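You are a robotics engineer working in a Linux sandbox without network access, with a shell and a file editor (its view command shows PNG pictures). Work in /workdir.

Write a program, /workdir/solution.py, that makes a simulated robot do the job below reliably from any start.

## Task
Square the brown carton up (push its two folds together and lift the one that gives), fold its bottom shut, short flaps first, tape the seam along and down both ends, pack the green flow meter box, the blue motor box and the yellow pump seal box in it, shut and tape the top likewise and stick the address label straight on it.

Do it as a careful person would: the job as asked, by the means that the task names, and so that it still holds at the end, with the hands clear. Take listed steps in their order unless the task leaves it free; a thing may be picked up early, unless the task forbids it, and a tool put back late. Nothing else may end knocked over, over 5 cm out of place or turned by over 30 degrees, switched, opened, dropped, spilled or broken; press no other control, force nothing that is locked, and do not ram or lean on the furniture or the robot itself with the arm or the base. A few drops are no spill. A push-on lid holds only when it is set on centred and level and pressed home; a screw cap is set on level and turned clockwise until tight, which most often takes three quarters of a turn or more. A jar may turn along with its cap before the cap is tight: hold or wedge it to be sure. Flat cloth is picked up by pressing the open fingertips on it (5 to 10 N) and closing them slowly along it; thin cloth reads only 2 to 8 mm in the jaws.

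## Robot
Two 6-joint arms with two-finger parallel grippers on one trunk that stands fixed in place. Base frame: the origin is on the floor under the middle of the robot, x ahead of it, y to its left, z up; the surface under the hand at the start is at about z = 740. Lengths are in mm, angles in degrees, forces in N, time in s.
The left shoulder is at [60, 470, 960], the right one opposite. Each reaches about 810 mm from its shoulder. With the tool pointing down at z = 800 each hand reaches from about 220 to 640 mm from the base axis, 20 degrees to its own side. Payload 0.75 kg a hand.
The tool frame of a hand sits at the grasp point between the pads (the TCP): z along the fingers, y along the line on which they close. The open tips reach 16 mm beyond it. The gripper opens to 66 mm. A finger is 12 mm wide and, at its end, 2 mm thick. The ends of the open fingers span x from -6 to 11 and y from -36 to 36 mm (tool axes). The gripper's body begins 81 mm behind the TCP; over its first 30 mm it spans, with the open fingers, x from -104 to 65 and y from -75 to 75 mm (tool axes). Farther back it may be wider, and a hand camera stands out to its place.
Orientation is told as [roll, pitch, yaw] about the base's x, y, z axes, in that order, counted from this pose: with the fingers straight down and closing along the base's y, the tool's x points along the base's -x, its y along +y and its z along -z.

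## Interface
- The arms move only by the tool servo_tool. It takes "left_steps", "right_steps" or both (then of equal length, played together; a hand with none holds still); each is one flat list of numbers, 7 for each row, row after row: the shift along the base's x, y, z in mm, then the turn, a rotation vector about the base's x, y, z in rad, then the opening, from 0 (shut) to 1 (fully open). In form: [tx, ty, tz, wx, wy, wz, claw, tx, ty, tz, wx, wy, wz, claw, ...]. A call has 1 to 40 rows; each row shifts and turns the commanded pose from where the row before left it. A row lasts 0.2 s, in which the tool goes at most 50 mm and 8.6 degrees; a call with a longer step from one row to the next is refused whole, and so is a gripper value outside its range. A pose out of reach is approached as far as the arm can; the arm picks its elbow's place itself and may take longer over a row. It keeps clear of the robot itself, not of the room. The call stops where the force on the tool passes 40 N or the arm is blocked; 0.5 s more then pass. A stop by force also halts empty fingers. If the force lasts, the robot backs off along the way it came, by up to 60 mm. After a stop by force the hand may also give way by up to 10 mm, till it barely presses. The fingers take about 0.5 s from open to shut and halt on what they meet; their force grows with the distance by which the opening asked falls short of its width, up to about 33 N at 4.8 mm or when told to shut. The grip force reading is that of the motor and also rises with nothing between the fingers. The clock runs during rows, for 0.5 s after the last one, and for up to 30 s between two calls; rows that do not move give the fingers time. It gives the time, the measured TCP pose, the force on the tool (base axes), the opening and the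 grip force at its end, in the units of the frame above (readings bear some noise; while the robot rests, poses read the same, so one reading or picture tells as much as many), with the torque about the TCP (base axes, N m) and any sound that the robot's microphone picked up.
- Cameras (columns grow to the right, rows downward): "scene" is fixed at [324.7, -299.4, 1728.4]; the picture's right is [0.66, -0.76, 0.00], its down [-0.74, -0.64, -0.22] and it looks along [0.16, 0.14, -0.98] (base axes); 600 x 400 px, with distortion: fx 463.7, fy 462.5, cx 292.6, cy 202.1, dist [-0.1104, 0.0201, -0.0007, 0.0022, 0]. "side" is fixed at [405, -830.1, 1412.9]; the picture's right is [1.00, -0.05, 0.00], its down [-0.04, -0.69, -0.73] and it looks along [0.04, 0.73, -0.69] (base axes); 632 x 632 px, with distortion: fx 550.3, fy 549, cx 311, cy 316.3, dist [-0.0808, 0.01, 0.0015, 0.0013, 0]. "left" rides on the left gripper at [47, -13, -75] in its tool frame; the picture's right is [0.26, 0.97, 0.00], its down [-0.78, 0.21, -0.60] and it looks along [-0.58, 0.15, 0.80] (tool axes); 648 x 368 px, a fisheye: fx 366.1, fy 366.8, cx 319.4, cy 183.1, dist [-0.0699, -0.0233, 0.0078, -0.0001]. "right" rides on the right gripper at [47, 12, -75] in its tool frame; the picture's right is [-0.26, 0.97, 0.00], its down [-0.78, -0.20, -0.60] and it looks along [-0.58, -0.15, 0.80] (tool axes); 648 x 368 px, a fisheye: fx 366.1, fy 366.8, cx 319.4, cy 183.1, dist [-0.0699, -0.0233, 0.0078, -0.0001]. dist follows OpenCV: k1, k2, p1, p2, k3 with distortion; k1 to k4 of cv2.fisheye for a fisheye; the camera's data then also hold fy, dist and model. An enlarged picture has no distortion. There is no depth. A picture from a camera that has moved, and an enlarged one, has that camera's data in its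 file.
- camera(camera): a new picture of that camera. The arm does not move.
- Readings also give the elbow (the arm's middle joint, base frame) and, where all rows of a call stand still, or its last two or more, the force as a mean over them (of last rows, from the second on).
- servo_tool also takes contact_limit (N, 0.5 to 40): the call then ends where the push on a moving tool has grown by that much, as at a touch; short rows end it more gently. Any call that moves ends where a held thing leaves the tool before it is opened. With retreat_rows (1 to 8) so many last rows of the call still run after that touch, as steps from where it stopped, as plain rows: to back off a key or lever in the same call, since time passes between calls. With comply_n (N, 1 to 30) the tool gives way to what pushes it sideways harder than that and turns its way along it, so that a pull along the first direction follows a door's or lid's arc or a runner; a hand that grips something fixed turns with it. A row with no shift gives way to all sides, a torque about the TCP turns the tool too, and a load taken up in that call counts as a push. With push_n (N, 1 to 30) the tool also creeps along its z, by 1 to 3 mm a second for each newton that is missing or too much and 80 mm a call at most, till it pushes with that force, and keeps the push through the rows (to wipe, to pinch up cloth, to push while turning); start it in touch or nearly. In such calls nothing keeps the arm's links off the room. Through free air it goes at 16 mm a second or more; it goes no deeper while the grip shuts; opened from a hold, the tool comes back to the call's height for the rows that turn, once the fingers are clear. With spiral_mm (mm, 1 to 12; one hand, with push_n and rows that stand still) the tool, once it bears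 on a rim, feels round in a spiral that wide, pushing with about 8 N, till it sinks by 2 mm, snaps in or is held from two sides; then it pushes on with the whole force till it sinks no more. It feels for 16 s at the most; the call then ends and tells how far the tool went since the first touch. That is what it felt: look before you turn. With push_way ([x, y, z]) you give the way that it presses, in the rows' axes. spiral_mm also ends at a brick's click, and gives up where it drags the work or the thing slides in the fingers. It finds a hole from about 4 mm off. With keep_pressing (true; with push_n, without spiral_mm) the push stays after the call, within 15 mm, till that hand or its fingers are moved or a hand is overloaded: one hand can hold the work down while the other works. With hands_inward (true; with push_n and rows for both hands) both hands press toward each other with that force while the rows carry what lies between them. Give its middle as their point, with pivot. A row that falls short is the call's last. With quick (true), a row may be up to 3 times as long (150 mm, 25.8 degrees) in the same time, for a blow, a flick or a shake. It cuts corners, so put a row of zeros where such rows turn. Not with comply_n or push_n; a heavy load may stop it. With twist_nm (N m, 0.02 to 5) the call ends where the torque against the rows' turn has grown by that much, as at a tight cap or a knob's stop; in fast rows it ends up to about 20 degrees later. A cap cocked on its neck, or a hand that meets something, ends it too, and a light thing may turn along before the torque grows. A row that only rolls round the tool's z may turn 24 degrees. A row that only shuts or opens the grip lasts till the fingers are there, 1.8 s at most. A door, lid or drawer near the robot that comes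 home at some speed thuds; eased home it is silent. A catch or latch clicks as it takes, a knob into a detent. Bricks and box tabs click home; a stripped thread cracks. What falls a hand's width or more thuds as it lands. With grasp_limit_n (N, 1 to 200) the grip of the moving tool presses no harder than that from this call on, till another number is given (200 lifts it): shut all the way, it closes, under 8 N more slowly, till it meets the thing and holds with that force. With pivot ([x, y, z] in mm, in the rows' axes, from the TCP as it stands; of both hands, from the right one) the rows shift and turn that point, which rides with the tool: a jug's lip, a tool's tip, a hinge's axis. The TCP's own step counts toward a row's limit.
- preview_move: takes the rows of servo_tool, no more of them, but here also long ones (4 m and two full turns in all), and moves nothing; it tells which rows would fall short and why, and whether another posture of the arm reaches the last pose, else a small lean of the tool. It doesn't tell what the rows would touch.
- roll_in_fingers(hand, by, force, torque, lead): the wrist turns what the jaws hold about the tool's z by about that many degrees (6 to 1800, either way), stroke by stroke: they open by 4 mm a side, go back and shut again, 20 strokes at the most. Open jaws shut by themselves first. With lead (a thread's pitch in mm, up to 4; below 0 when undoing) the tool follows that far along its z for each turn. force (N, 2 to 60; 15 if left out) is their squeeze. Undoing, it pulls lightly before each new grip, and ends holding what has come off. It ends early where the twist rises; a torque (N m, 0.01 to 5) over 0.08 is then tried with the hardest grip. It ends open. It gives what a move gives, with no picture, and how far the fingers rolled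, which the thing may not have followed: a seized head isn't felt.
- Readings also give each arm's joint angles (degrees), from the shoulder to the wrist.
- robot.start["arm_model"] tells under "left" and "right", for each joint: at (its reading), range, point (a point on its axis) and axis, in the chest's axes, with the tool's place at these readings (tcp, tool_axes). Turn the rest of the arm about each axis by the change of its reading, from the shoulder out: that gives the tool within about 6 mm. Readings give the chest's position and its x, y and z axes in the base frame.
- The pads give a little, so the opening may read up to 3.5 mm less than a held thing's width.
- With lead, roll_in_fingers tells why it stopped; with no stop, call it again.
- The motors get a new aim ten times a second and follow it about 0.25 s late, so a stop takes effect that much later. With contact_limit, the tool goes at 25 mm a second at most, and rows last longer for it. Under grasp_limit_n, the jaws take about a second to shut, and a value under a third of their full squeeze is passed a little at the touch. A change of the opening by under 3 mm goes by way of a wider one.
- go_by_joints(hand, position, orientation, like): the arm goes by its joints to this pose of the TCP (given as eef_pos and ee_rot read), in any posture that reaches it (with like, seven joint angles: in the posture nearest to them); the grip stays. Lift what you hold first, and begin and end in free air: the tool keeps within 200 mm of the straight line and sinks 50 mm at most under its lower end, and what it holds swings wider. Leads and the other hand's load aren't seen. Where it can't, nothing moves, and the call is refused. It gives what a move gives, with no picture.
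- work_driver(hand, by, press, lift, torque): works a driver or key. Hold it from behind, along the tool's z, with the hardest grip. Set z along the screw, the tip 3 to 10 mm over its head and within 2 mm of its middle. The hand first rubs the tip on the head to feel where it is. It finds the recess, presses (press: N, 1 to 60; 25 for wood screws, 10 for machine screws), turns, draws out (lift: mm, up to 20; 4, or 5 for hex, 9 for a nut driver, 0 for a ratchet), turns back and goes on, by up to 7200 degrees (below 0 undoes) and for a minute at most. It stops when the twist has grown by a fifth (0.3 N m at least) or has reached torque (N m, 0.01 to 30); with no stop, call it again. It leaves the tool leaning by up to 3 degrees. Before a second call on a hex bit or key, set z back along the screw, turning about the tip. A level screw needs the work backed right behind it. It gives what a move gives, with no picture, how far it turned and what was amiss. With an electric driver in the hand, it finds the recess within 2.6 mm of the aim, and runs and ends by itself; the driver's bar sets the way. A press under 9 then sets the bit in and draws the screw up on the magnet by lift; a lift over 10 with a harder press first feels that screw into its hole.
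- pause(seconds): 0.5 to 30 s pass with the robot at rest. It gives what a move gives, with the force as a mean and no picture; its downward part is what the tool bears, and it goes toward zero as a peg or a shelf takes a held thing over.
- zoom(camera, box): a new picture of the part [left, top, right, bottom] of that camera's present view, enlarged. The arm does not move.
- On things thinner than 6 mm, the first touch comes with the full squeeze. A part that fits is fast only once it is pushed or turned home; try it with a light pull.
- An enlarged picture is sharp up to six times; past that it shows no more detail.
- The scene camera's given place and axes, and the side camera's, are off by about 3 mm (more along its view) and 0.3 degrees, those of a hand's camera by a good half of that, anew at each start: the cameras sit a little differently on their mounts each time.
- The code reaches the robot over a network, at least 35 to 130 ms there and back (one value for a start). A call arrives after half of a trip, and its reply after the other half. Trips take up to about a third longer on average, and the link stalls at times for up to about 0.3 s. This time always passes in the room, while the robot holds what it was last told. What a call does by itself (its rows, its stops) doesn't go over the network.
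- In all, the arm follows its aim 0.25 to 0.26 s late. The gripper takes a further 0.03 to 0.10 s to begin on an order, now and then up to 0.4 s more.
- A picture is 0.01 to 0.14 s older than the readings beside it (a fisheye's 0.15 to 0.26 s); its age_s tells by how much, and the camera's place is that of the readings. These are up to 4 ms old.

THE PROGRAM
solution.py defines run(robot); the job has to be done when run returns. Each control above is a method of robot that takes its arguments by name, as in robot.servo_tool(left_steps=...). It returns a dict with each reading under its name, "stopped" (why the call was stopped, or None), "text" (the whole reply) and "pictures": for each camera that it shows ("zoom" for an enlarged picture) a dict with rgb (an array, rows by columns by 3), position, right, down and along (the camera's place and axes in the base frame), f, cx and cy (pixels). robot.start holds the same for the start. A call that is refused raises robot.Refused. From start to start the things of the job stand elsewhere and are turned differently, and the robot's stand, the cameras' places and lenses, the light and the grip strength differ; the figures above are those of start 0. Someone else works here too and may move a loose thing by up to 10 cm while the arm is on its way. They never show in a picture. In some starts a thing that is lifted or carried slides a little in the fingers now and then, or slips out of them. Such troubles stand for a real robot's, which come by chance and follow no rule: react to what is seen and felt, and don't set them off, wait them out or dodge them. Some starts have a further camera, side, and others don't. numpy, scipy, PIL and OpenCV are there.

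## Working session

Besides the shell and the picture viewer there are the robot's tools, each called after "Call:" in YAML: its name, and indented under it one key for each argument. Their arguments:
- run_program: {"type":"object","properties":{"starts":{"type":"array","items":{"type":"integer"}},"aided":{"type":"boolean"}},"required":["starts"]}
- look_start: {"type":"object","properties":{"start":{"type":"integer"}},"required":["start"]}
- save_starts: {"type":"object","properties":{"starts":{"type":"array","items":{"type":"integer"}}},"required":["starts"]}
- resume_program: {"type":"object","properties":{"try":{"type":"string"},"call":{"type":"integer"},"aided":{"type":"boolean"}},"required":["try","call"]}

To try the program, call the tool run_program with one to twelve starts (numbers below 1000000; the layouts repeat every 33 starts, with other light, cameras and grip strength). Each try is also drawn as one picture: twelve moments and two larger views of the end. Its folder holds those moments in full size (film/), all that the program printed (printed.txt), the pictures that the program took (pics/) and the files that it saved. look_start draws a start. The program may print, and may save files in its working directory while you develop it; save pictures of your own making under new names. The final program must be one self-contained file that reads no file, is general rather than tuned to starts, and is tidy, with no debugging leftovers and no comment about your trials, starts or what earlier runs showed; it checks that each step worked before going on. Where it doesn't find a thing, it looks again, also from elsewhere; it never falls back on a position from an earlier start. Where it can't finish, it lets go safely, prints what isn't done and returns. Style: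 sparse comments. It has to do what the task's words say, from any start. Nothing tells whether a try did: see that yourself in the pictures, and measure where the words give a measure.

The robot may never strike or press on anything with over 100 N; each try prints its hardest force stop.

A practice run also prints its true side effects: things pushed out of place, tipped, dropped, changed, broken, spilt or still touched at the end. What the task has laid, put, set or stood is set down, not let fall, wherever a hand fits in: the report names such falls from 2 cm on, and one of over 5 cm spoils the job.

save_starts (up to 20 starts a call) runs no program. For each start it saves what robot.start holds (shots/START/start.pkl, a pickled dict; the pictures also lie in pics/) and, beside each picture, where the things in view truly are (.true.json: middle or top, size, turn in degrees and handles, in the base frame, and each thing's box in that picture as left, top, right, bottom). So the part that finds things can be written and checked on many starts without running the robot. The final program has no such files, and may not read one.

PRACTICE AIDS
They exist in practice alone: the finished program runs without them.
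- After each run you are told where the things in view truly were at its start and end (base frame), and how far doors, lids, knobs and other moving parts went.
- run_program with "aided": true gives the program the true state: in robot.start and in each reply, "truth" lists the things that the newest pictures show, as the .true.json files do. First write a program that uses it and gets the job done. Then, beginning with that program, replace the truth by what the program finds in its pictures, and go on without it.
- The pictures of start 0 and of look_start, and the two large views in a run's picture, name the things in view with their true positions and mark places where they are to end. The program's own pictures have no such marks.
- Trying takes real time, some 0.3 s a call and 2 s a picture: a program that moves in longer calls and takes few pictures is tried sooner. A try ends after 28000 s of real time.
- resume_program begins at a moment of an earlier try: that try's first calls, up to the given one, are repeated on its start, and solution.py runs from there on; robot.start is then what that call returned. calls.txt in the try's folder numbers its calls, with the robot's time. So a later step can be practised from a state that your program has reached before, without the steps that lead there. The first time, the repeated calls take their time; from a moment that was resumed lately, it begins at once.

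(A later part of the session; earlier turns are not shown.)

Call:
run_program:
  starts: [120,123,130,102,104,109,110,113,117,118,127,129]
  aided: true

```text
start 120: the program ran to its end; ended at 998 s after 665 calls; force stops 0; side effects: none; picture: runs/083_start120/film.png
truly, at the start (base frame, mm): brown carton middle [430.0, -253.0, 742.0], turned -91.0 degrees; green flow meter box middle [434.0, 37.0, 759.0], turned 101.0 degrees; brown carton inside top [385.0, -252.0, 823.0], turned -91.0 degrees; blue motor box middle [407.0, -85.0, 760.0], turned -107.0 degrees; yellow pump seal box middle [347.0, 156.0, 754.0], turned 25.0 degrees; address label middle [518.0, 60.0, 815.0], turned -90.0 degrees; brown carton front bottom flap middle [338.0, -251.0, 742.0], turned to 0.0 degrees (shut 90.0, open 0.0); brown carton left bottom flap middle [343.0, -226.0, 748.0], turned to 0.0 degrees (shut 90.0, open 0.0); brown carton back bottom flap middle [336.0, -411.0, 751.0], turned to 0.0 degrees (shut 90.0, open 0.0); brown carton left wall middle [430.0, -227.0, 748.0], turned to 2.0 degrees (shut 90.0, open 0.0); brown carton right bottom flap middle [340.0, -436.0, 745.0], turned to -0.0 degrees (shut 90.0, open 0.0); brown carton back wall middle [428.0, -412.0, 751.0], turned to 178.0 degrees (shut 90.0, open 0.0); brown carton left top flap middle [517.0, -228.0, 748.0], turned to 0.0 degrees (shut 90.0, open 0.0); brown carton front top flap middle [521.0, -254.0, 742.0], turned to 0.0 degrees (shut 90.0, open 0.0); label feeder middle [551.0, 60.0, 777.0], turned -90.0 degrees; brown carton back top flap middle [519.0, -414.0, 751.0], turned to 0.0 degrees (shut 90.0, open 0.0)
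truly, at the end (base frame, mm): brown carton middle [433.0, -51.0, 792.0], turned -30.0 degrees; address label middle [409.0, -96.0, 845.0], turned -122.0 degrees; red tape gun middle [469.0, -666.0, 769.0], turned 10.0 degrees
truly, parts that move: brown carton front bottom flap turns from 90 (shut) to 0 (open) degrees: 0 at the start, -0.7 to 90.3 on the way, 90 at the end; brown carton left bottom flap turns from 90 (shut) to 0 (open) degrees: 0 at the start, 0 to 141.3 on the way, 89.7 at the end; brown carton back bottom flap turns from 90 (shut) to 0 (open) degrees: 0 at the start, -2.4 to 90.3 on the way, 90 at the end; brown carton left wall turns from 90 (shut) to 0 (open) degrees: 2 at the start, 2 to 135 on the way, 89.2 at the end; brown carton right bottom flap turns from 90 (shut) to 0 (open) degrees: -0 at the start, -0 to 140.5 on the way, 89.7 at the end; brown carton back wall turns from 90 (shut) to 0 (open) degrees: 178 at the start, 45 to 178 on the way, 90.8 at the end; brown carton left top flap turns from 90 (shut) to 0 (open) degrees: 0 at the start, 0 to 129 on the way, 90 at the end; brown carton front top flap turns from 90 (shut) to 0 (open) degrees: 0 at the start, -59.5 to 90.3 on the way, 90.3 at the end

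start 123: the program ran to its end; ended at 982 s after 638 calls; force stops 1, the hardest at 40 N; side effects: none; picture: runs/083_start123/film.png
truly, at the start (base frame, mm): brown carton middle [380.0, -180.0, 742.0], turned -90.0 degrees; green flow meter box middle [257.0, 166.0, 759.0], turned -153.0 degrees; brown carton inside top [335.0, -180.0, 823.0], turned -90.0 degrees; blue motor box middle [294.0, 71.0, 760.0], turned -159.0 degrees; yellow pump seal box middle [395.0, -20.0, 754.0], turned -178.0 degrees; address label middle [468.0, 110.0, 815.0], turned -90.0 degrees; brown carton back top flap middle [471.0, -340.0, 751.0], turned to 0.0 degrees (shut 90.0, open 0.0); brown carton back wall middle [380.0, -340.0, 751.0], turned to 178.0 degrees (shut 90.0, open 0.0); label feeder middle [501.0, 110.0, 777.0], turned -90.0 degrees; brown carton back bottom flap middle [289.0, -340.0, 751.0], turned to 0.0 degrees (shut 90.0, open 0.0); brown carton front top flap middle [471.0, -180.0, 742.0], turned to 0.0 degrees (shut 90.0, open 0.0); brown carton left top flap middle [467.0, -155.0, 748.0], turned to 0.0 degrees (shut 90.0, open 0.0); brown carton left wall middle [380.0, -155.0, 748.0], turned to 2.0 degrees (shut 90.0, open 0.0); brown carton front bottom flap middle [289.0, -180.0, 742.0], turned to 0.0 degrees (shut 90.0, open 0.0); brown carton left bottom flap middle [293.0, -155.0, 748.0], turned to 0.0 degrees (shut 90.0, open 0.0); red tape gun middle [399.0, -616.0, 769.0], turned 10.0 degrees
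truly, at the end (base frame, mm): brown carton middle [444.0, -46.0, 792.0], turned -32.0 degrees; address label middle [420.0, -90.0, 847.0], turned -127.0 degrees; red tape gun middle [404.0, -616.0, 769.0], turned 9.0 degrees
truly, parts that move: brown carton back top flap turns from 90 (shut) to 0 (open) degrees: 0 at the start, -58.3 to 90.3 on the way, 87.5 at the end; brown carton back wall turns from 90 (shut) to 0 (open) degrees: 178 at the start, 45 to 178 on the way, 90.5 at the end; brown carton back bottom flap turns from 90 (shut) to 0 (open) degrees: 0 at the start, -3.4 to 90.3 on the way, 90 at the end; brown carton front top flap turns from 90 (shut) to 0 (open) degrees: 0 at the start, -61 to 90.5 on the way, 90.4 at the end; brown carton left top flap turns from 90 (shut) to 0 (open) degrees: 0 at the start, 0 to 129 on the way, 90.8 at the end; brown carton left wall turns from 90 (shut) to 0 (open) degrees: 2 at the start, 2 to 135 on the way, 89.5 at the end; brown carton front bottom flap turns from 90 (shut) to 0 (open) degrees: 0 at the start, 0 to 90.3 on the way, 90 at the end; brown carton left bottom flap turns from 90 (shut) to 0 (open) degrees: 0 at the start, 0 to 141.1 on the way, 89.7 at the end
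906s the arm stopped in row 1 (right hand): the force on the tool passed its limit at 40 N (the ['lay_on:2062', 'go:385']

start 130: the program ran to its end; ended at 916 s after 601 calls; force stops 0; side effects: none; picture: runs/083_start130/film.png
truly, at the start (base frame, mm): brown carton middle [445.0, -141.0, 742.0], turned -84.0 degrees; green flow meter box middle [311.0, 266.0, 759.0], turned -154.0 degrees; brown carton inside top [400.0, -146.0, 823.0], turned -84.0 degrees; blue motor box middle [448.0, 182.0, 760.0], turned 9.0 degrees; yellow pump seal box middle [467.0, 49.0, 754.0], turned -78.0 degrees; address label middle [572.0, 167.0, 815.0], turned -63.0 degrees; brown carton left bottom flap middle [355.0, -126.0, 748.0], turned to 0.0 degrees (shut 90.0, open 0.0); brown carton front bottom flap middle [354.0, -151.0, 742.0], turned to 0.0 degrees (shut 90.0, open 0.0); brown carton left wall middle [442.0, -116.0, 748.0], turned to 2.0 degrees (shut 90.0, open 0.0); brown carton back bottom flap middle [372.0, -310.0, 751.0], turned to 0.0 degrees (shut 90.0, open 0.0); brown carton back wall middle [462.0, -300.0, 751.0], turned to 178.0 degrees (shut 90.0, open 0.0); brown carton left top flap middle [529.0, -107.0, 748.0], turned to 0.0 degrees (shut 90.0, open 0.0); brown carton front top flap middle [536.0, -131.0, 742.0], turned to 0.0 degrees (shut 90.0, open 0.0); brown carton back top flap middle [553.0, -290.0, 751.0], turned to 0.0 degrees (shut 90.0, open 0.0); label feeder middle [602.0, 182.0, 777.0], turned -63.0 degrees; red tape gun middle [469.0, -536.0, 769.0], turned 26.0 degrees
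truly, at the end (base frame, mm): brown carton middle [444.0, -63.0, 792.0], turned -32.0 degrees; address label middle [418.0, -106.0, 845.0], turned -124.0 degrees; red tape gun middle [478.0, -537.0, 769.0], turned 23.0 degrees
truly, parts that move: brown carton left bottom flap turns from 90 (shut) to 0 (open) degrees: 0 at the start, 0 to 140.5 on the way, 89.7 at the end; brown carton front bottom flap turns from 90 (shut) to 0 (open) degrees: 0 at the start, 0 to 90.3 on the way, 90 at the end; brown carton left wall turns from 90 (shut) to 0 (open) degrees: 2 at the start, 2 to 135 on the way, 89.8 at the end; brown carton back bottom flap turns from 90 (shut) to 0 (open) degrees: 0 at the start, -3 to 90.3 on the way, 90 at the end; brown carton back wall turns from 90 (shut) to 0 (open) degrees: 178 at the start, 45 to 178 on the way, 90.2 at the end; brown carton left top flap turns from 90 (shut) to 0 (open) degrees: 0 at the start, 0 to 128.9 on the way, 90 at the end; brown carton front top flap turns from 90 (shut) to 0 (open) degrees: 0 at the start, -57.1 to 90.3 on the way, 90.3 at the end; brown carton back top flap turns from 90 (shut) to 0 (open) degrees: 0 at the start, -54.7 to 90.3 on the way, 90.1 at the end

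start 102: the program ran to its end; ended at 936 s after 609 calls; force stops 0; side effects: none; picture: runs/083_start102/film.png
truly, at the start (base frame, mm): brown carton middle [455.0, -151.0, 742.0], turned -90.0 degrees; green flow meter box middle [321.0, 191.0, 759.0], turned 165.0 degrees; brown carton inside top [410.0, -151.0, 823.0], turned -90.0 degrees; blue motor box middle [414.0, 177.0, 760.0], turned 81.0 degrees; yellow pump seal box middle [555.0, 5.0, 754.0], turned -178.0 degrees; address label middle [518.0, 160.0, 815.0], turned -90.0 degrees; brown carton left bottom flap middle [367.0, -126.0, 748.0], turned to 0.0 degrees (shut 90.0, open 0.0); brown carton front bottom flap middle [364.0, -151.0, 742.0], turned to 0.0 degrees (shut 90.0, open 0.0); label feeder middle [551.0, 160.0, 777.0], turned -90.0 degrees; brown carton left wall middle [455.0, -126.0, 748.0], turned to 2.0 degrees (shut 90.0, open 0.0); brown carton back bottom flap middle [363.0, -311.0, 751.0], turned to 0.0 degrees (shut 90.0, open 0.0); brown carton left top flap middle [542.0, -126.0, 748.0], turned to 0.0 degrees (shut 90.0, open 0.0); brown carton front top flap middle [546.0, -151.0, 742.0], turned to 0.0 degrees (shut 90.0, open 0.0); brown carton back wall middle [455.0, -311.0, 751.0], turned to 178.0 degrees (shut 90.0, open 0.0); brown carton back top flap middle [546.0, -311.0, 751.0], turned to 0.0 degrees (shut 90.0, open 0.0)
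truly, at the end (base frame, mm): brown carton middle [437.0, -56.0, 792.0], turned -31.0 degrees; address label middle [413.0, -102.0, 845.0], turned -120.0 degrees; red tape gun middle [460.0, -567.0, 769.0], turned 8.0 degrees; torn diaphragm middle [370.0, 910.0, 748.0], turned -90.0 degrees
truly, parts that move: brown carton left bottom flap turns from 90 (shut) to 0 (open) degrees: 0 at the start, 0 to 140.9 on the way, 89.7 at the end; brown carton front bottom flap turns from 90 (shut) to 0 (open) degrees: 0 at the start, -1.5 to 90.3 on the way, 90 at the end; brown carton left wall turns from 90 (shut) to 0 (open) degrees: 2 at the start, 2 to 135 on the way, 89.7 at the end; brown carton back bottom flap turns from 90 (shut) to 0 (open) degrees: 0 at the start, -2.4 to 90.3 on the way, 90 at the end; brown carton left top flap turns from 90 (shut) to 0 (open) degrees: 0 at the start, 0 to 128.9 on the way, 90 at the end; brown carton front top flap turns from 90 (shut) to 0 (open) degrees: 0 at the start, -59.9 to 90.3 on the way, 90.3 at the end; brown carton back wall turns from 90 (shut) to 0 (open) degrees: 178 at the start, 45 to 178 on the way, 90.3 at the end; brown carton back top flap turns from 90 (shut) to 0 (open) degrees: 0 at the start, -55 to 90.3 on the way, 90 at the end

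start 104: the program ran to its end; ended at 897 s after 595 calls; force stops 0; side effects: none; picture: runs/083_start104/film.png
truly, at the start (base frame, mm): brown carton middle [380.0, -180.0, 742.0], turned -90.0 degrees; green flow meter box middle [337.0, 102.0, 759.0], turned -162.0 degrees; brown carton inside top [335.0, -180.0, 823.0], turned -90.0 degrees; blue motor box middle [365.0, 189.0, 760.0], turned -115.0 degrees; yellow pump seal box middle [535.0, -29.0, 754.0], turned -147.0 degrees; address label middle [468.0, 110.0, 815.0], turned -90.0 degrees; label feeder middle [501.0, 110.0, 777.0], turned -90.0 degrees; brown carton left bottom flap middle [293.0, -155.0, 748.0], turned to 0.0 degrees (shut 90.0, open 0.0); brown carton left wall middle [380.0, -155.0, 748.0], turned to 2.0 degrees (shut 90.0, open 0.0); brown carton front bottom flap middle [289.0, -180.0, 742.0], turned to 0.0 degrees (shut 90.0, open 0.0); brown carton left top flap middle [467.0, -155.0, 748.0], turned to 0.0 degrees (shut 90.0, open 0.0); brown carton back bottom flap middle [289.0, -340.0, 751.0], turned to 0.0 degrees (shut 90.0, open 0.0); brown carton front top flap middle [471.0, -180.0, 742.0], turned to 0.0 degrees (shut 90.0, open 0.0); brown carton back wall middle [380.0, -340.0, 751.0], turned to 178.0 degrees (shut 90.0, open 0.0); brown carton back top flap middle [471.0, -340.0, 751.0], turned to 0.0 degrees (shut 90.0, open 0.0)
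truly, at the end (base frame, mm): brown carton middle [444.0, -56.0, 792.0], turned -32.0 degrees; address label middle [468.0, 110.0, 815.0], turned -90.0 degrees; red tape gun middle [449.0, -770.0, 767.0], turned 6.0 degrees
truly, parts that move: brown carton left bottom flap turns from 90 (shut) to 0 (open) degrees: 0 at the start, 0 to 140.4 on the way, 89.7 at the end; brown carton left wall turns from 90 (shut) to 0 (open) degrees: 2 at the start, 2 to 135 on the way, 90.4 at the end; brown carton front bottom flap turns from 90 (shut) to 0 (open) degrees: 0 at the start, 0 to 90.3 on the way, 90 at the end; brown carton left top flap turns from 90 (shut) to 0 (open) degrees: 0 at the start, 0 to 129 on the way, 90 at the end; brown carton back bottom flap turns from 90 (shut) to 0 (open) degrees: 0 at the start, -2.9 to 90.3 on the way, 90 at the end; brown carton front top flap turns from 90 (shut) to 0 (open) degrees: 0 at the start, -60.1 to 90.3 on the way, 90.3 at the end; brown carton back wall turns from 90 (shut) to 0 (open) degrees: 178 at the start, 45 to 178 on the way, 89.6 at the end; brown carton back top flap turns from 90 (shut) to 0 (open) degrees: 0 at the start, -54.7 to 90.3 on the way, 90.2 at the end
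816s a thing slipped out of the fingers ['return_gun:1976', 'put_gun:1867']
842s cannot find the tape gun ['return_gun:1978', 'find_gun:1781']
860s cannot find the tape gun ['return_gun:1978', 'find_gun:1781']
878s cannot find the tape gun ['return_gun:1978', 'find_gun:1781']
896s cannot find the tape gun ['return_gun:1978', 'find_gun:1781']
GAVE UP tape2

start 109: the program ran to its end; ended at 961 s after 619 calls; force stops 0; side effects: none; picture: runs/083_start109/film.png
truly, at the start (base frame, mm): brown carton middle [490.0, -147.0, 742.0], turned -118.0 degrees; green flow meter box middle [374.0, 102.0, 759.0], turned -159.0 degrees; brown carton inside top [451.0, -126.0, 823.0], turned -118.0 degrees; blue motor box middle [404.0, 195.0, 760.0], turned 21.0 degrees; yellow pump seal box middle [513.0, 39.0, 754.0], turned 66.0 degrees; address label middle [544.0, 183.0, 815.0], turned -105.0 degrees; brown carton back bottom flap middle [334.0, -245.0, 751.0], turned to 0.0 degrees (shut 90.0, open 0.0); brown carton back wall middle [414.0, -288.0, 751.0], turned to 178.0 degrees (shut 90.0, open 0.0); brown carton front bottom flap middle [410.0, -104.0, 742.0], turned to 0.0 degrees (shut 90.0, open 0.0); brown carton left bottom flap middle [425.0, -84.0, 748.0], turned to 0.0 degrees (shut 90.0, open 0.0); brown carton left wall middle [502.0, -125.0, 748.0], turned to 2.0 degrees (shut 90.0, open 0.0); brown carton back top flap middle [495.0, -331.0, 751.0], turned to 0.0 degrees (shut 90.0, open 0.0); brown carton front top flap middle [571.0, -191.0, 742.0], turned to 0.0 degrees (shut 90.0, open 0.0); brown carton left top flap middle [579.0, -167.0, 748.0], turned to 0.0 degrees (shut 90.0, open 0.0); label feeder middle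 [576.0, 174.0, 777.0], turned -105.0 degrees; red tape gun middle [437.0, -564.0, 769.0], turned -1.0 degrees
truly, at the end (base frame, mm): brown carton middle [433.0, -51.0, 792.0], turned -31.0 degrees; address label middle [409.0, -97.0, 845.0], turned -120.0 degrees; red tape gun middle [446.0, -562.0, 769.0], turned -3.0 degrees
truly, parts that move: brown carton back bottom flap turns from 90 (shut) to 0 (open) degrees: 0 at the start, -3.4 to 90.3 on the way, 90 at the end; brown carton back wall turns from 90 (shut) to 0 (open) degrees: 178 at the start, 45 to 178 on the way, 90.7 at the end; brown carton front bottom flap turns from 90 (shut) to 0 (open) degrees: 0 at the start, 0 to 90.3 on the way, 90 at the end; brown carton left bottom flap turns from 90 (shut) to 0 (open) degrees: 0 at the start, 0 to 141.1 on the way, 89.7 at the end; brown carton left wall turns from 90 (shut) to 0 (open) degrees: 2 at the start, 2 to 135 on the way, 89.3 at the end; brown carton back top flap turns from 90 (shut) to 0 (open) degrees: 0 at the start, -53.2 to 90.3 on the way, 90.1 at the end; brown carton front top flap turns from 90 (shut) to 0 (open) degrees: 0 at the start, -59.9 to 90.3 on the way, 90.3 at the end; brown carton left top flap turns from 90 (shut) to 0 (open) degrees: 0 at the start, 0 to 128.9 on the way, 90 at the end

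start 110: the program ran to its end; ended at 912 s after 592 calls; force stops 0; side effects: none; picture: runs/083_start110/film.png
truly, at the start (base frame, mm): brown carton middle [390.0, -139.0, 742.0], turned -92.0 degrees; green flow meter box middle [351.0, 129.0, 759.0], turned -3.0 degrees; brown carton inside top [346.0, -138.0, 823.0], turned -92.0 degrees; blue motor box middle [428.0, 18.0, 760.0], turned 27.0 degrees; yellow pump seal box middle [437.0, 229.0, 754.0], turned 64.0 degrees; address label middle [561.0, 178.0, 815.0], turned -115.0 degrees; brown carton left wall middle [391.0, -114.0, 748.0], turned to 2.0 degrees (shut 90.0, open 0.0); brown carton left bottom flap middle [304.0, -112.0, 748.0], turned to 0.0 degrees (shut 90.0, open 0.0); brown carton front bottom flap middle [299.0, -137.0, 742.0], turned to 0.0 degrees (shut 90.0, open 0.0); brown carton left top flap middle [478.0, -116.0, 748.0], turned to 0.0 degrees (shut 90.0, open 0.0); brown carton front top flap middle [482.0, -142.0, 742.0], turned to 0.0 degrees (shut 90.0, open 0.0); brown carton back wall middle [386.0, -299.0, 751.0], turned to 178.0 degrees (shut 90.0, open 0.0); brown carton back bottom flap middle [295.0, -296.0, 751.0], turned to 0.0 degrees (shut 90.0, open 0.0); label feeder middle [591.0, 165.0, 777.0], turned -115.0 degrees; brown carton back top flap middle [477.0, -301.0, 751.0], turned to 0.0 degrees (shut 90.0, open 0.0)
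truly, at the end (base frame, mm): brown carton middle [436.0, -59.0, 792.0], turned -31.0 degrees; address label middle [412.0, -104.0, 845.0], turned -120.0 degrees; red tape gun middle [477.0, -556.0, 769.0], turned -6.0 degrees
truly, parts that move: brown carton left wall turns from 90 (shut) to 0 (open) degrees: 2 at the start, 2 to 135 on the way, 90.3 at the end; brown carton left bottom flap turns from 90 (shut) to 0 (open) degrees: 0 at the start, 0 to 141.1 on the way, 89.7 at the end; brown carton front bottom flap turns from 90 (shut) to 0 (open) degrees: 0 at the start, 0 to 90.3 on the way, 90 at the end; brown carton left top flap turns from 90 (shut) to 0 (open) degrees: 0 at the start, 0 to 128.9 on the way, 90 at the end; brown carton front top flap turns from 90 (shut) to 0 (open) degrees: 0 at the start, -55.7 to 90.3 on the way, 90.3 at the end; brown carton back wall turns from 90 (shut) to 0 (open) degrees: 178 at the start, 45 to 178 on the way, 89.7 at the end; brown carton back bottom flap turns from 90 (shut) to 0 (open) degrees: 0 at the start, -3.2 to 90.3 on the way, 90 at the end; brown carton back top flap turns from 90 (shut) to 0 (open) degrees: 0 at the start, -55.2 to 90.3 on the way, 90.1 at the end

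start 113: the program ran to its end; ended at 967 s after 626 calls; force stops 0; side effects: none; picture: runs/083_start113/film.png
truly, at the start (base frame, mm): green flow meter box middle [513.0, 12.0, 759.0], turned -108.0 degrees; brown carton inside top [369.0, -233.0, 823.0], turned -103.0 degrees; blue motor box middle [300.0, 191.0, 760.0], turned 94.0 degrees; yellow pump seal box middle [389.0, -31.0, 754.0], turned -178.0 degrees; address label middle [603.0, -30.0, 815.0], turned -94.0 degrees; torn diaphragm middle [370.0, 810.0, 748.0], turned -90.0 degrees; brown carton left wall middle [418.0, -219.0, 748.0], turned to 2.0 degrees (shut 90.0, open 0.0); brown carton left bottom flap middle [333.0, -199.0, 748.0], turned to 0.0 degrees (shut 90.0, open 0.0); brown carton front bottom flap middle [323.0, -222.0, 742.0], turned to 0.0 degrees (shut 90.0, open 0.0); brown carton back wall middle [375.0, -399.0, 751.0], turned to 178.0 degrees (shut 90.0, open 0.0); brown carton back bottom flap middle [286.0, -378.0, 751.0], turned to 0.0 degrees (shut 90.0, open 0.0); brown carton left top flap middle [503.0, -239.0, 748.0], turned to 0.0 degrees (shut 90.0, open 0.0); brown carton front top flap middle [501.0, -264.0, 742.0], turned to 0.0 degrees (shut 90.0, open 0.0); brown carton back top flap middle [464.0, -420.0, 751.0], turned to 0.0 degrees (shut 90.0, open 0.0); orange scrap tray middle [520.0, 880.0, 755.0], turned -90.0 degrees; new diaphragm middle [380.0, 930.0, 748.0], turned 90.0 degrees
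truly, at the end (base frame, mm): brown carton middle [422.0, -72.0, 792.0], turned -33.0 degrees; address label middle [400.0, -116.0, 845.0], turned -127.0 degrees; red tape gun middle [491.0, -567.0, 769.0], turned -10.0 degrees; torn diaphragm middle [370.0, 810.0, 748.0], turned -90.0 degrees
truly, parts that move: brown carton left wall turns from 90 (shut) to 0 (open) degrees: 2 at the start, 2 to 135 on the way, 89.8 at the end; brown carton left bottom flap turns from 90 (shut) to 0 (open) degrees: 0 at the start, 0 to 140.4 on the way, 89.7 at the end; brown carton front bottom flap turns from 90 (shut) to 0 (open) degrees: 0 at the start, -1.7 to 90.3 on the way, 90 at the end; brown carton back wall turns from 90 (shut) to 0 (open) degrees: 178 at the start, 45 to 178 on the way, 90.2 at the end; brown carton back bottom flap turns from 90 (shut) to 0 (open) degrees: 0 at the start, -3 to 90.3 on the way, 90 at the end; brown carton left top flap turns from 90 (shut) to 0 (open) degrees: 0 at the start, 0 to 129 on the way, 90 at the end; brown carton front top flap turns from 90 (shut) to 0 (open) degrees: 0 at the start, -59.1 to 90.3 on the way, 90.3 at the end; brown carton back top flap turns from 90 (shut) to 0 (open) degrees: 0 at the start, -53 to 90.3 on the way, 90.1 at the end

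start 117: the program ran to its end; ended at 977 s after 617 calls; force stops 0; side effects: none; picture: runs/083_start117/film.png
truly, at the start (base frame, mm): brown carton middle [415.0, -244.0, 742.0], turned -11.0 degrees; green flow meter box middle [300.0, 142.0, 759.0], turned 100.0 degrees; brown carton inside top [407.0, -287.0, 823.0], turned -11.0 degrees; blue motor box middle [345.0, -1.0, 760.0], turned 77.0 degrees; yellow pump seal box middle [574.0, -47.0, 754.0], turned -103.0 degrees; address label middle [475.0, 156.0, 815.0], turned -112.0 degrees; brown carton left wall middle [391.0, -239.0, 748.0], turned to 2.0 degrees (shut 90.0, open 0.0); brown carton left bottom flap middle [374.0, -324.0, 748.0], turned to 0.0 degrees (shut 90.0, open 0.0); brown carton left top flap middle [408.0, -153.0, 748.0], turned to 0.0 degrees (shut 90.0, open 0.0); brown carton front bottom flap middle [397.0, -333.0, 742.0], turned to 0.0 degrees (shut 90.0, open 0.0); brown carton front top flap middle [433.0, -154.0, 742.0], turned to 0.0 degrees (shut 90.0, open 0.0); brown carton back wall middle [572.0, -275.0, 751.0], turned to 178.0 degrees (shut 90.0, open 0.0); brown carton back bottom flap middle [554.0, -365.0, 751.0], turned to 0.0 degrees (shut 90.0, open 0.0); label feeder middle [506.0, 143.0, 777.0], turned -112.0 degrees; brown carton back top flap middle [590.0, -186.0, 751.0], turned to 0.0 degrees (shut 90.0, open 0.0); brown carton right top flap middle [614.0, -194.0, 745.0], turned to -0.0 degrees (shut 90.0, open 0.0)
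truly, at the end (base frame, mm): brown carton middle [433.0, -43.0, 792.0], turned -32.0 degrees; address label middle [410.0, -88.0, 845.0], turned -122.0 degrees; red tape gun middle [420.0, -580.0, 769.0], turned 14.0 degrees
truly, parts that move: brown carton left wall turns from 90 (shut) to 0 (open) degrees: 2 at the start, 2 to 135 on the way, 89 at the end; brown carton left bottom flap turns from 90 (shut) to 0 (open) degrees: 0 at the start, 0 to 141.1 on the way, 89.7 at the end; brown carton left top flap turns from 90 (shut) to 0 (open) degrees: 0 at the start, 0 to 128.9 on the way, 90 at the end; brown carton front bottom flap turns from 90 (shut) to 0 (open) degrees: 0 at the start, 0 to 90.3 on the way, 90 at the end; brown carton front top flap turns from 90 (shut) to 0 (open) degrees: 0 at the start, -59.9 to 90.3 on the way, 90.3 at the end; brown carton back wall turns from 90 (shut) to 0 (open) degrees: 178 at the start, 45 to 178 on the way, 91 at the end; brown carton back bottom flap turns from 90 (shut) to 0 (open) degrees: 0 at the start, -3.7 to 90.3 on the way, 90 at the end; brown carton back top flap turns from 90 (shut) to 0 (open) degrees: 0 at the start, -56.1 to 90.3 on the way, 90 at the end

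start 118: the program ran to its end; ended at 396 s after 269 calls; force stops 0; side effects: pk carton right is still touched; picture: runs/083_start118/film.png
truly, at the start (base frame, mm): green flow meter box middle [441.0, 19.0, 759.0], turned 75.0 degrees; brown carton inside top [340.0, -281.0, 823.0], turned -79.0 degrees; blue motor box middle [298.0, -30.0, 760.0], turned -116.0 degrees; yellow pump seal box middle [539.0, -86.0, 754.0], turned 55.0 degrees; address label middle [538.0, 47.0, 815.0], turned -88.0 degrees; brown carton left wall middle [379.0, -248.0, 748.0], turned to 2.0 degrees (shut 90.0, open 0.0); brown carton left bottom flap middle [293.0, -265.0, 748.0], turned to 0.0 degrees (shut 90.0, open 0.0); brown carton front bottom flap middle [294.0, -290.0, 742.0], turned to 0.0 degrees (shut 90.0, open 0.0); brown carton back wall middle [414.0, -430.0, 751.0], turned to 178.0 degrees (shut 90.0, open 0.0); brown carton back bottom flap middle [324.0, -447.0, 751.0], turned to 0.0 degrees (shut 90.0, open 0.0); brown carton left top flap middle [464.0, -231.0, 748.0], turned to 0.0 degrees (shut 90.0, open 0.0); brown carton front top flap middle [473.0, -255.0, 742.0], turned to 0.0 degrees (shut 90.0, open 0.0); brown carton back top flap middle [503.0, -412.0, 751.0], turned to 0.0 degrees (shut 90.0, open 0.0); torn diaphragm middle [370.0, 810.0, 748.0], turned -90.0 degrees; orange scrap tray middle [520.0, 880.0, 755.0], turned -90.0 degrees; new diaphragm middle [380.0, 930.0, 748.0], turned 90.0 degrees
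truly, at the end (base frame, mm): brown carton middle [417.0, -175.0, 742.0], turned -83.0 degrees; green flow meter box middle [313.0, 150.0, 759.0], turned 47.0 degrees; brown carton inside top [372.0, -181.0, 823.0], turned -83.0 degrees; blue motor box middle [439.0, 147.0, 760.0], turned -31.0 degrees; yellow pump seal box middle [549.0, 186.0, 754.0], turned -127.0 degrees; address label middle [539.0, 47.0, 815.0], turned -88.0 degrees; brown carton right wall middle [423.0, -224.0, 801.0], turned to 135.0 degrees (shut 90.0, open 0.0); brown carton back wall middle [402.0, -62.0, 858.0], turned to 45.0 degrees (shut 90.0, open 0.0); brown carton right bottom flap middle [336.0, -235.0, 801.0], turned to -0.1 degrees (shut 90.0, open 0.0); brown carton back bottom flap middle [311.0, -74.0, 858.0], turned to 0.0 degrees (shut 90.0, open 0.0); brown carton front bottom flap middle [326.0, -186.0, 743.0], turned to 1.6 degrees (shut 90.0, open 0.0); brown carton left wall middle [396.0, -13.0, 799.0], turned to 135.0 degrees (shut 90.0, open 0.0); brown carton left bottom flap middle [309.0, -24.0, 799.0], turned to 0.0 degrees (shut 90.0, open 0.0); brown carton right top flap middle [510.0, -213.0, 801.0], turned to 0.0 degrees (shut 90.0, open 0.0); brown carton back top flap middle [492.0, -51.0, 864.0], turned to -8.2 degrees (shut 90.0, open 0.0); brown carton front top flap middle [507.0, -163.0, 742.0], turned to 0.2 degrees (shut 90.0, open 0.0)
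truly, parts that move: brown carton left wall turns from 90 (shut) to 0 (open) degrees: 2 at the start, 2 to 135 on the way, 135 at the end; brown carton left bottom flap turns from 90 (shut) to 0 (open) degrees: 0 at the start, 0 to 0 on the way, 0 at the end; brown carton front bottom flap turns from 90 (shut) to 0 (open) degrees: 0 at the start, 0 to 2.1 on the way, 1.6 at the end; brown carton back wall turns from 90 (shut) to 0 (open) degrees: 178 at the start, 45 to 178 on the way, 45 at the end; brown carton back bottom flap turns from 90 (shut) to 0 (open) degrees: 0 at the start, 0 to 0 on the way, 0 at the end; brown carton left top flap turns from 90 (shut) to 0 (open) degrees: 0 at the start, 0 to 12.9 on the way, 12.9 at the end; brown carton front top flap turns from 90 (shut) to 0 (open) degrees: 0 at the start, 0 to 0.2 on the way, 0.2 at the end; brown carton back top flap turns from 90 (shut) to 0 (open) degrees: 0 at the start, -8.2 to 0 on the way, -8.2 at the end
262s the boxes stay in the way ['line_up:1367', 'clear_space:1175']
GAVE UP square

start 127: the program ran to its end; ended at 403 s after 295 calls; force stops 0; side effects: none; picture: runs/083_start127/film.png
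truly, at the start (base frame, mm): brown carton middle [424.0, -253.0, 742.0], turned -86.0 degrees; green flow meter box middle [329.0, 229.0, 759.0], turned -111.0 degrees; brown carton inside top [380.0, -256.0, 823.0], turned -86.0 degrees; blue motor box middle [481.0, 251.0, 760.0], turned 46.0 degrees; yellow pump seal box middle [381.0, -26.0, 754.0], turned 68.0 degrees; address label middle [590.0, 71.0, 815.0], turned -70.0 degrees; brown carton left bottom flap middle [335.0, -234.0, 748.0], turned to 0.0 degrees (shut 90.0, open 0.0); brown carton left wall middle [422.0, -228.0, 748.0], turned to 2.0 degrees (shut 90.0, open 0.0); brown carton front bottom flap middle [333.0, -259.0, 742.0], turned to 0.0 degrees (shut 90.0, open 0.0); brown carton left top flap middle [510.0, -222.0, 748.0], turned to 0.0 degrees (shut 90.0, open 0.0); brown carton front top flap middle [515.0, -247.0, 742.0], turned to 0.0 degrees (shut 90.0, open 0.0); brown carton back bottom flap middle [344.0, -419.0, 751.0], turned to 0.0 degrees (shut 90.0, open 0.0); brown carton back wall middle [435.0, -413.0, 751.0], turned to 178.0 degrees (shut 90.0, open 0.0); brown carton back top flap middle [527.0, -406.0, 751.0], turned to 0.0 degrees (shut 90.0, open 0.0)
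truly, at the end (base frame, mm): brown carton middle [386.0, -183.0, 742.0], turned -78.0 degrees; green flow meter box middle [329.0, 229.0, 759.0], turned -111.0 degrees; brown carton inside top [342.0, -193.0, 823.0], turned -78.0 degrees; blue motor box middle [481.0, 251.0, 760.0], turned 46.0 degrees; yellow pump seal box middle [471.0, 131.0, 754.0], turned 55.0 degrees; address label middle [590.0, 71.0, 815.0], turned -70.0 degrees; brown carton back wall middle [420.0, -339.0, 751.0], turned to 178.0 degrees (shut 90.0, open 0.0); brown carton left wall middle [381.0, -158.0, 748.0], turned to 2.0 degrees (shut 90.0, open 0.0); brown carton back bottom flap middle [331.0, -359.0, 751.0], turned to 0.0 degrees (shut 90.0, open 0.0); brown carton back top flap middle [509.0, -320.0, 751.0], turned to 0.0 degrees (shut 90.0, open 0.0); brown carton left bottom flap middle [295.0, -177.0, 748.0], turned to 0.1 degrees (shut 90.0, open 0.0); brown carton left top flap middle [466.0, -140.0, 748.0], turned to 0.0 degrees (shut 90.0, open 0.0); brown carton front bottom flap middle [297.0, -203.0, 742.0], turned to 0.2 degrees (shut 90.0, open 0.0); brown carton front top flap middle [475.0, -163.0, 742.0], turned to 0.1 degrees (shut 90.0, open 0.0); red tape gun middle [515.0, -601.0, 769.0], turned 3.0 degrees; label feeder middle [621.0, 82.0, 777.0], turned -70.0 degrees
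truly, parts that move: brown carton left bottom flap turns from 90 (shut) to 0 (open) degrees: 0 at the start, 0 to 0.2 on the way, 0.1 at the end; brown carton left wall turns from 90 (shut) to 0 (open) degrees: 2 at the start, 2 to 2 on the way, 2 at the end; brown carton front bottom flap turns from 90 (shut) to 0 (open) degrees: 0 at the start, 0 to 0.2 on the way, 0.2 at the end; brown carton left top flap turns from 90 (shut) to 0 (open) degrees: 0 at the start, 0 to 0 on the way, 0 at the end; brown carton front top flap turns from 90 (shut) to 0 (open) degrees: 0 at the start, 0 to 0.1 on the way, 0.1 at the end; brown carton back bottom flap turns from 90 (shut) to 0 (open) degrees: 0 at the start, 0 to 0 on the way, 0 at the end; brown carton back wall turns from 90 (shut) to 0 (open) degrees: 178 at the start, 178 to 178 on the way, 178 at the end; brown carton back top flap turns from 90 (shut) to 0 (open) degrees: 0 at the start, 0 to 0 on the way, 0 at the end
334s the carton does not open and stay square []
GAVE UP square

start 129: the program ran to its end; ended at 929 s after 609 calls; force stops 0; side effects: none; picture: runs/083_start129/film.png
truly, at the start (base frame, mm): brown carton middle [355.0, -148.0, 742.0], turned -71.0 degrees; green flow meter box middle [335.0, 170.0, 759.0], turned -22.0 degrees; brown carton inside top [313.0, -163.0, 823.0], turned -71.0 degrees; blue motor box middle [521.0, -41.0, 760.0], turned 164.0 degrees; yellow pump seal box middle [401.0, 66.0, 754.0], turned 147.0 degrees; address label middle [582.0, 107.0, 815.0], turned -50.0 degrees; brown carton left top flap middle [429.0, -95.0, 748.0], turned to 0.0 degrees (shut 90.0, open 0.0); brown carton left wall middle [347.0, -124.0, 748.0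], turned to 2.0 degrees (shut 90.0, open 0.0); brown carton left bottom flap middle [264.0, -153.0, 748.0], turned to 0.0 degrees (shut 90.0, open 0.0); brown carton front top flap middle [441.0, -118.0, 742.0], turned to 0.0 degrees (shut 90.0, open 0.0); brown carton front bottom flap middle [269.0, -178.0, 742.0], turned to 0.0 degrees (shut 90.0, open 0.0); label feeder middle [607.0, 128.0, 777.0], turned -50.0 degrees; brown carton back bottom flap middle [322.0, -329.0, 751.0], turned to 0.0 degrees (shut 90.0, open 0.0); brown carton back wall middle [408.0, -299.0, 751.0], turned to 178.0 degrees (shut 90.0, open 0.0); brown carton back top flap middle [494.0, -269.0, 751.0], turned to 0.0 degrees (shut 90.0, open 0.0)
truly, at the end (base frame, mm): brown carton middle [437.0, -58.0, 792.0], turned -31.0 degrees; address label middle [414.0, -102.0, 845.0], turned -123.0 degrees; red tape gun middle [497.0, -648.0, 769.0], turned 6.0 degrees
truly, parts that move: brown carton left top flap turns from 90 (shut) to 0 (open) degrees: 0 at the start, 0 to 129 on the way, 90 at the end; brown carton left wall turns from 90 (shut) to 0 (open) degrees: 2 at the start, 2 to 135 on the way, 90.1 at the end; brown carton left bottom flap turns from 90 (shut) to 0 (open) degrees: 0 at the start, 0 to 140.7 on the way, 89.7 at the end; brown carton front top flap turns from 90 (shut) to 0 (open) degrees: 0 at the start, -59.3 to 90.3 on the way, 90.3 at the end; brown carton front bottom flap turns from 90 (shut) to 0 (open) degrees: 0 at the start, 0 to 90.3 on the way, 90 at the end; brown carton back bottom flap turns from 90 (shut) to 0 (open) degrees: 0 at the start, -2.4 to 90.3 on the way, 90 at the end; brown carton back wall turns from 90 (shut) to 0 (open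) degrees: 178 at the start, 45 to 178 on the way, 89.9 at the end; brown carton back top flap turns from 90 (shut) to 0 (open) degrees: 0 at the start, -52.6 to 90.3 on the way, 90.1 at the end
```

```bash
cd /workdir; ls; wc -l src/*.py
```

```text
__pycache__
chk.py
d1.txt
d2.txt
d3.txt
d_0.txt
d_16.txt
d_24.txt
d_8.txt
dev.py
devsol.py
dry.py
e1.py
e2.py
e3.py
e4.py
e5.py
e6.py
e7.py
ed1.py
ed2.py
ed3.py
ends.py
eng.py
ex.py
exp_grip.py
exp_gun.py
exp_long.py
exp_overbend.py
exp_pop.py
exp_pop2.py
fitk.py
inject.txt
lay.pkl
lib.py
log.pkl
main.py
main_080.py
main_old.py
mk
mklay.py
pics
py
rl
runs
sh.py
shots
solution.py
src
st
st.py
start0
stats.py
stop.txt
sub.py
t1.py
t10.py
t11.py
t12.py
t13.py
t14.py
t15.py
t16.py
t17.py
t18.py
t19.py
t2.py
t20.py
t21.py
t22.py
t23.py
t24.py
t25.py
t26.py
t27.py
t28.py
t29.py
t3.py
t30.py
t31.py
t32.py
t33.py
t34.py
t4.py
t40.py
t41.py
t42.py
t43.py
t44.py
t45.py
t46.py
t47.py
t5.py
t50.py
t51.py
t52.py
t53.py
t54.py
t55.py
t56.py
t57.py
t58.py
t6.py
t7.py
t8.py
t9.py
tab.py
truthof.py
v
   159 src/a_geometry.py
   259 src/b_arms.py
   179 src/c_sight.py
   150 src/d_things.py
   164 src/e_eyes.py
   301 src/f_boxes.py
   261 src/g_flat.py
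   266 src/h_flaps.py
   244 src/i_tape.py
   121 src/j_label.py
   109 src/k_job.py
  2213 total
```

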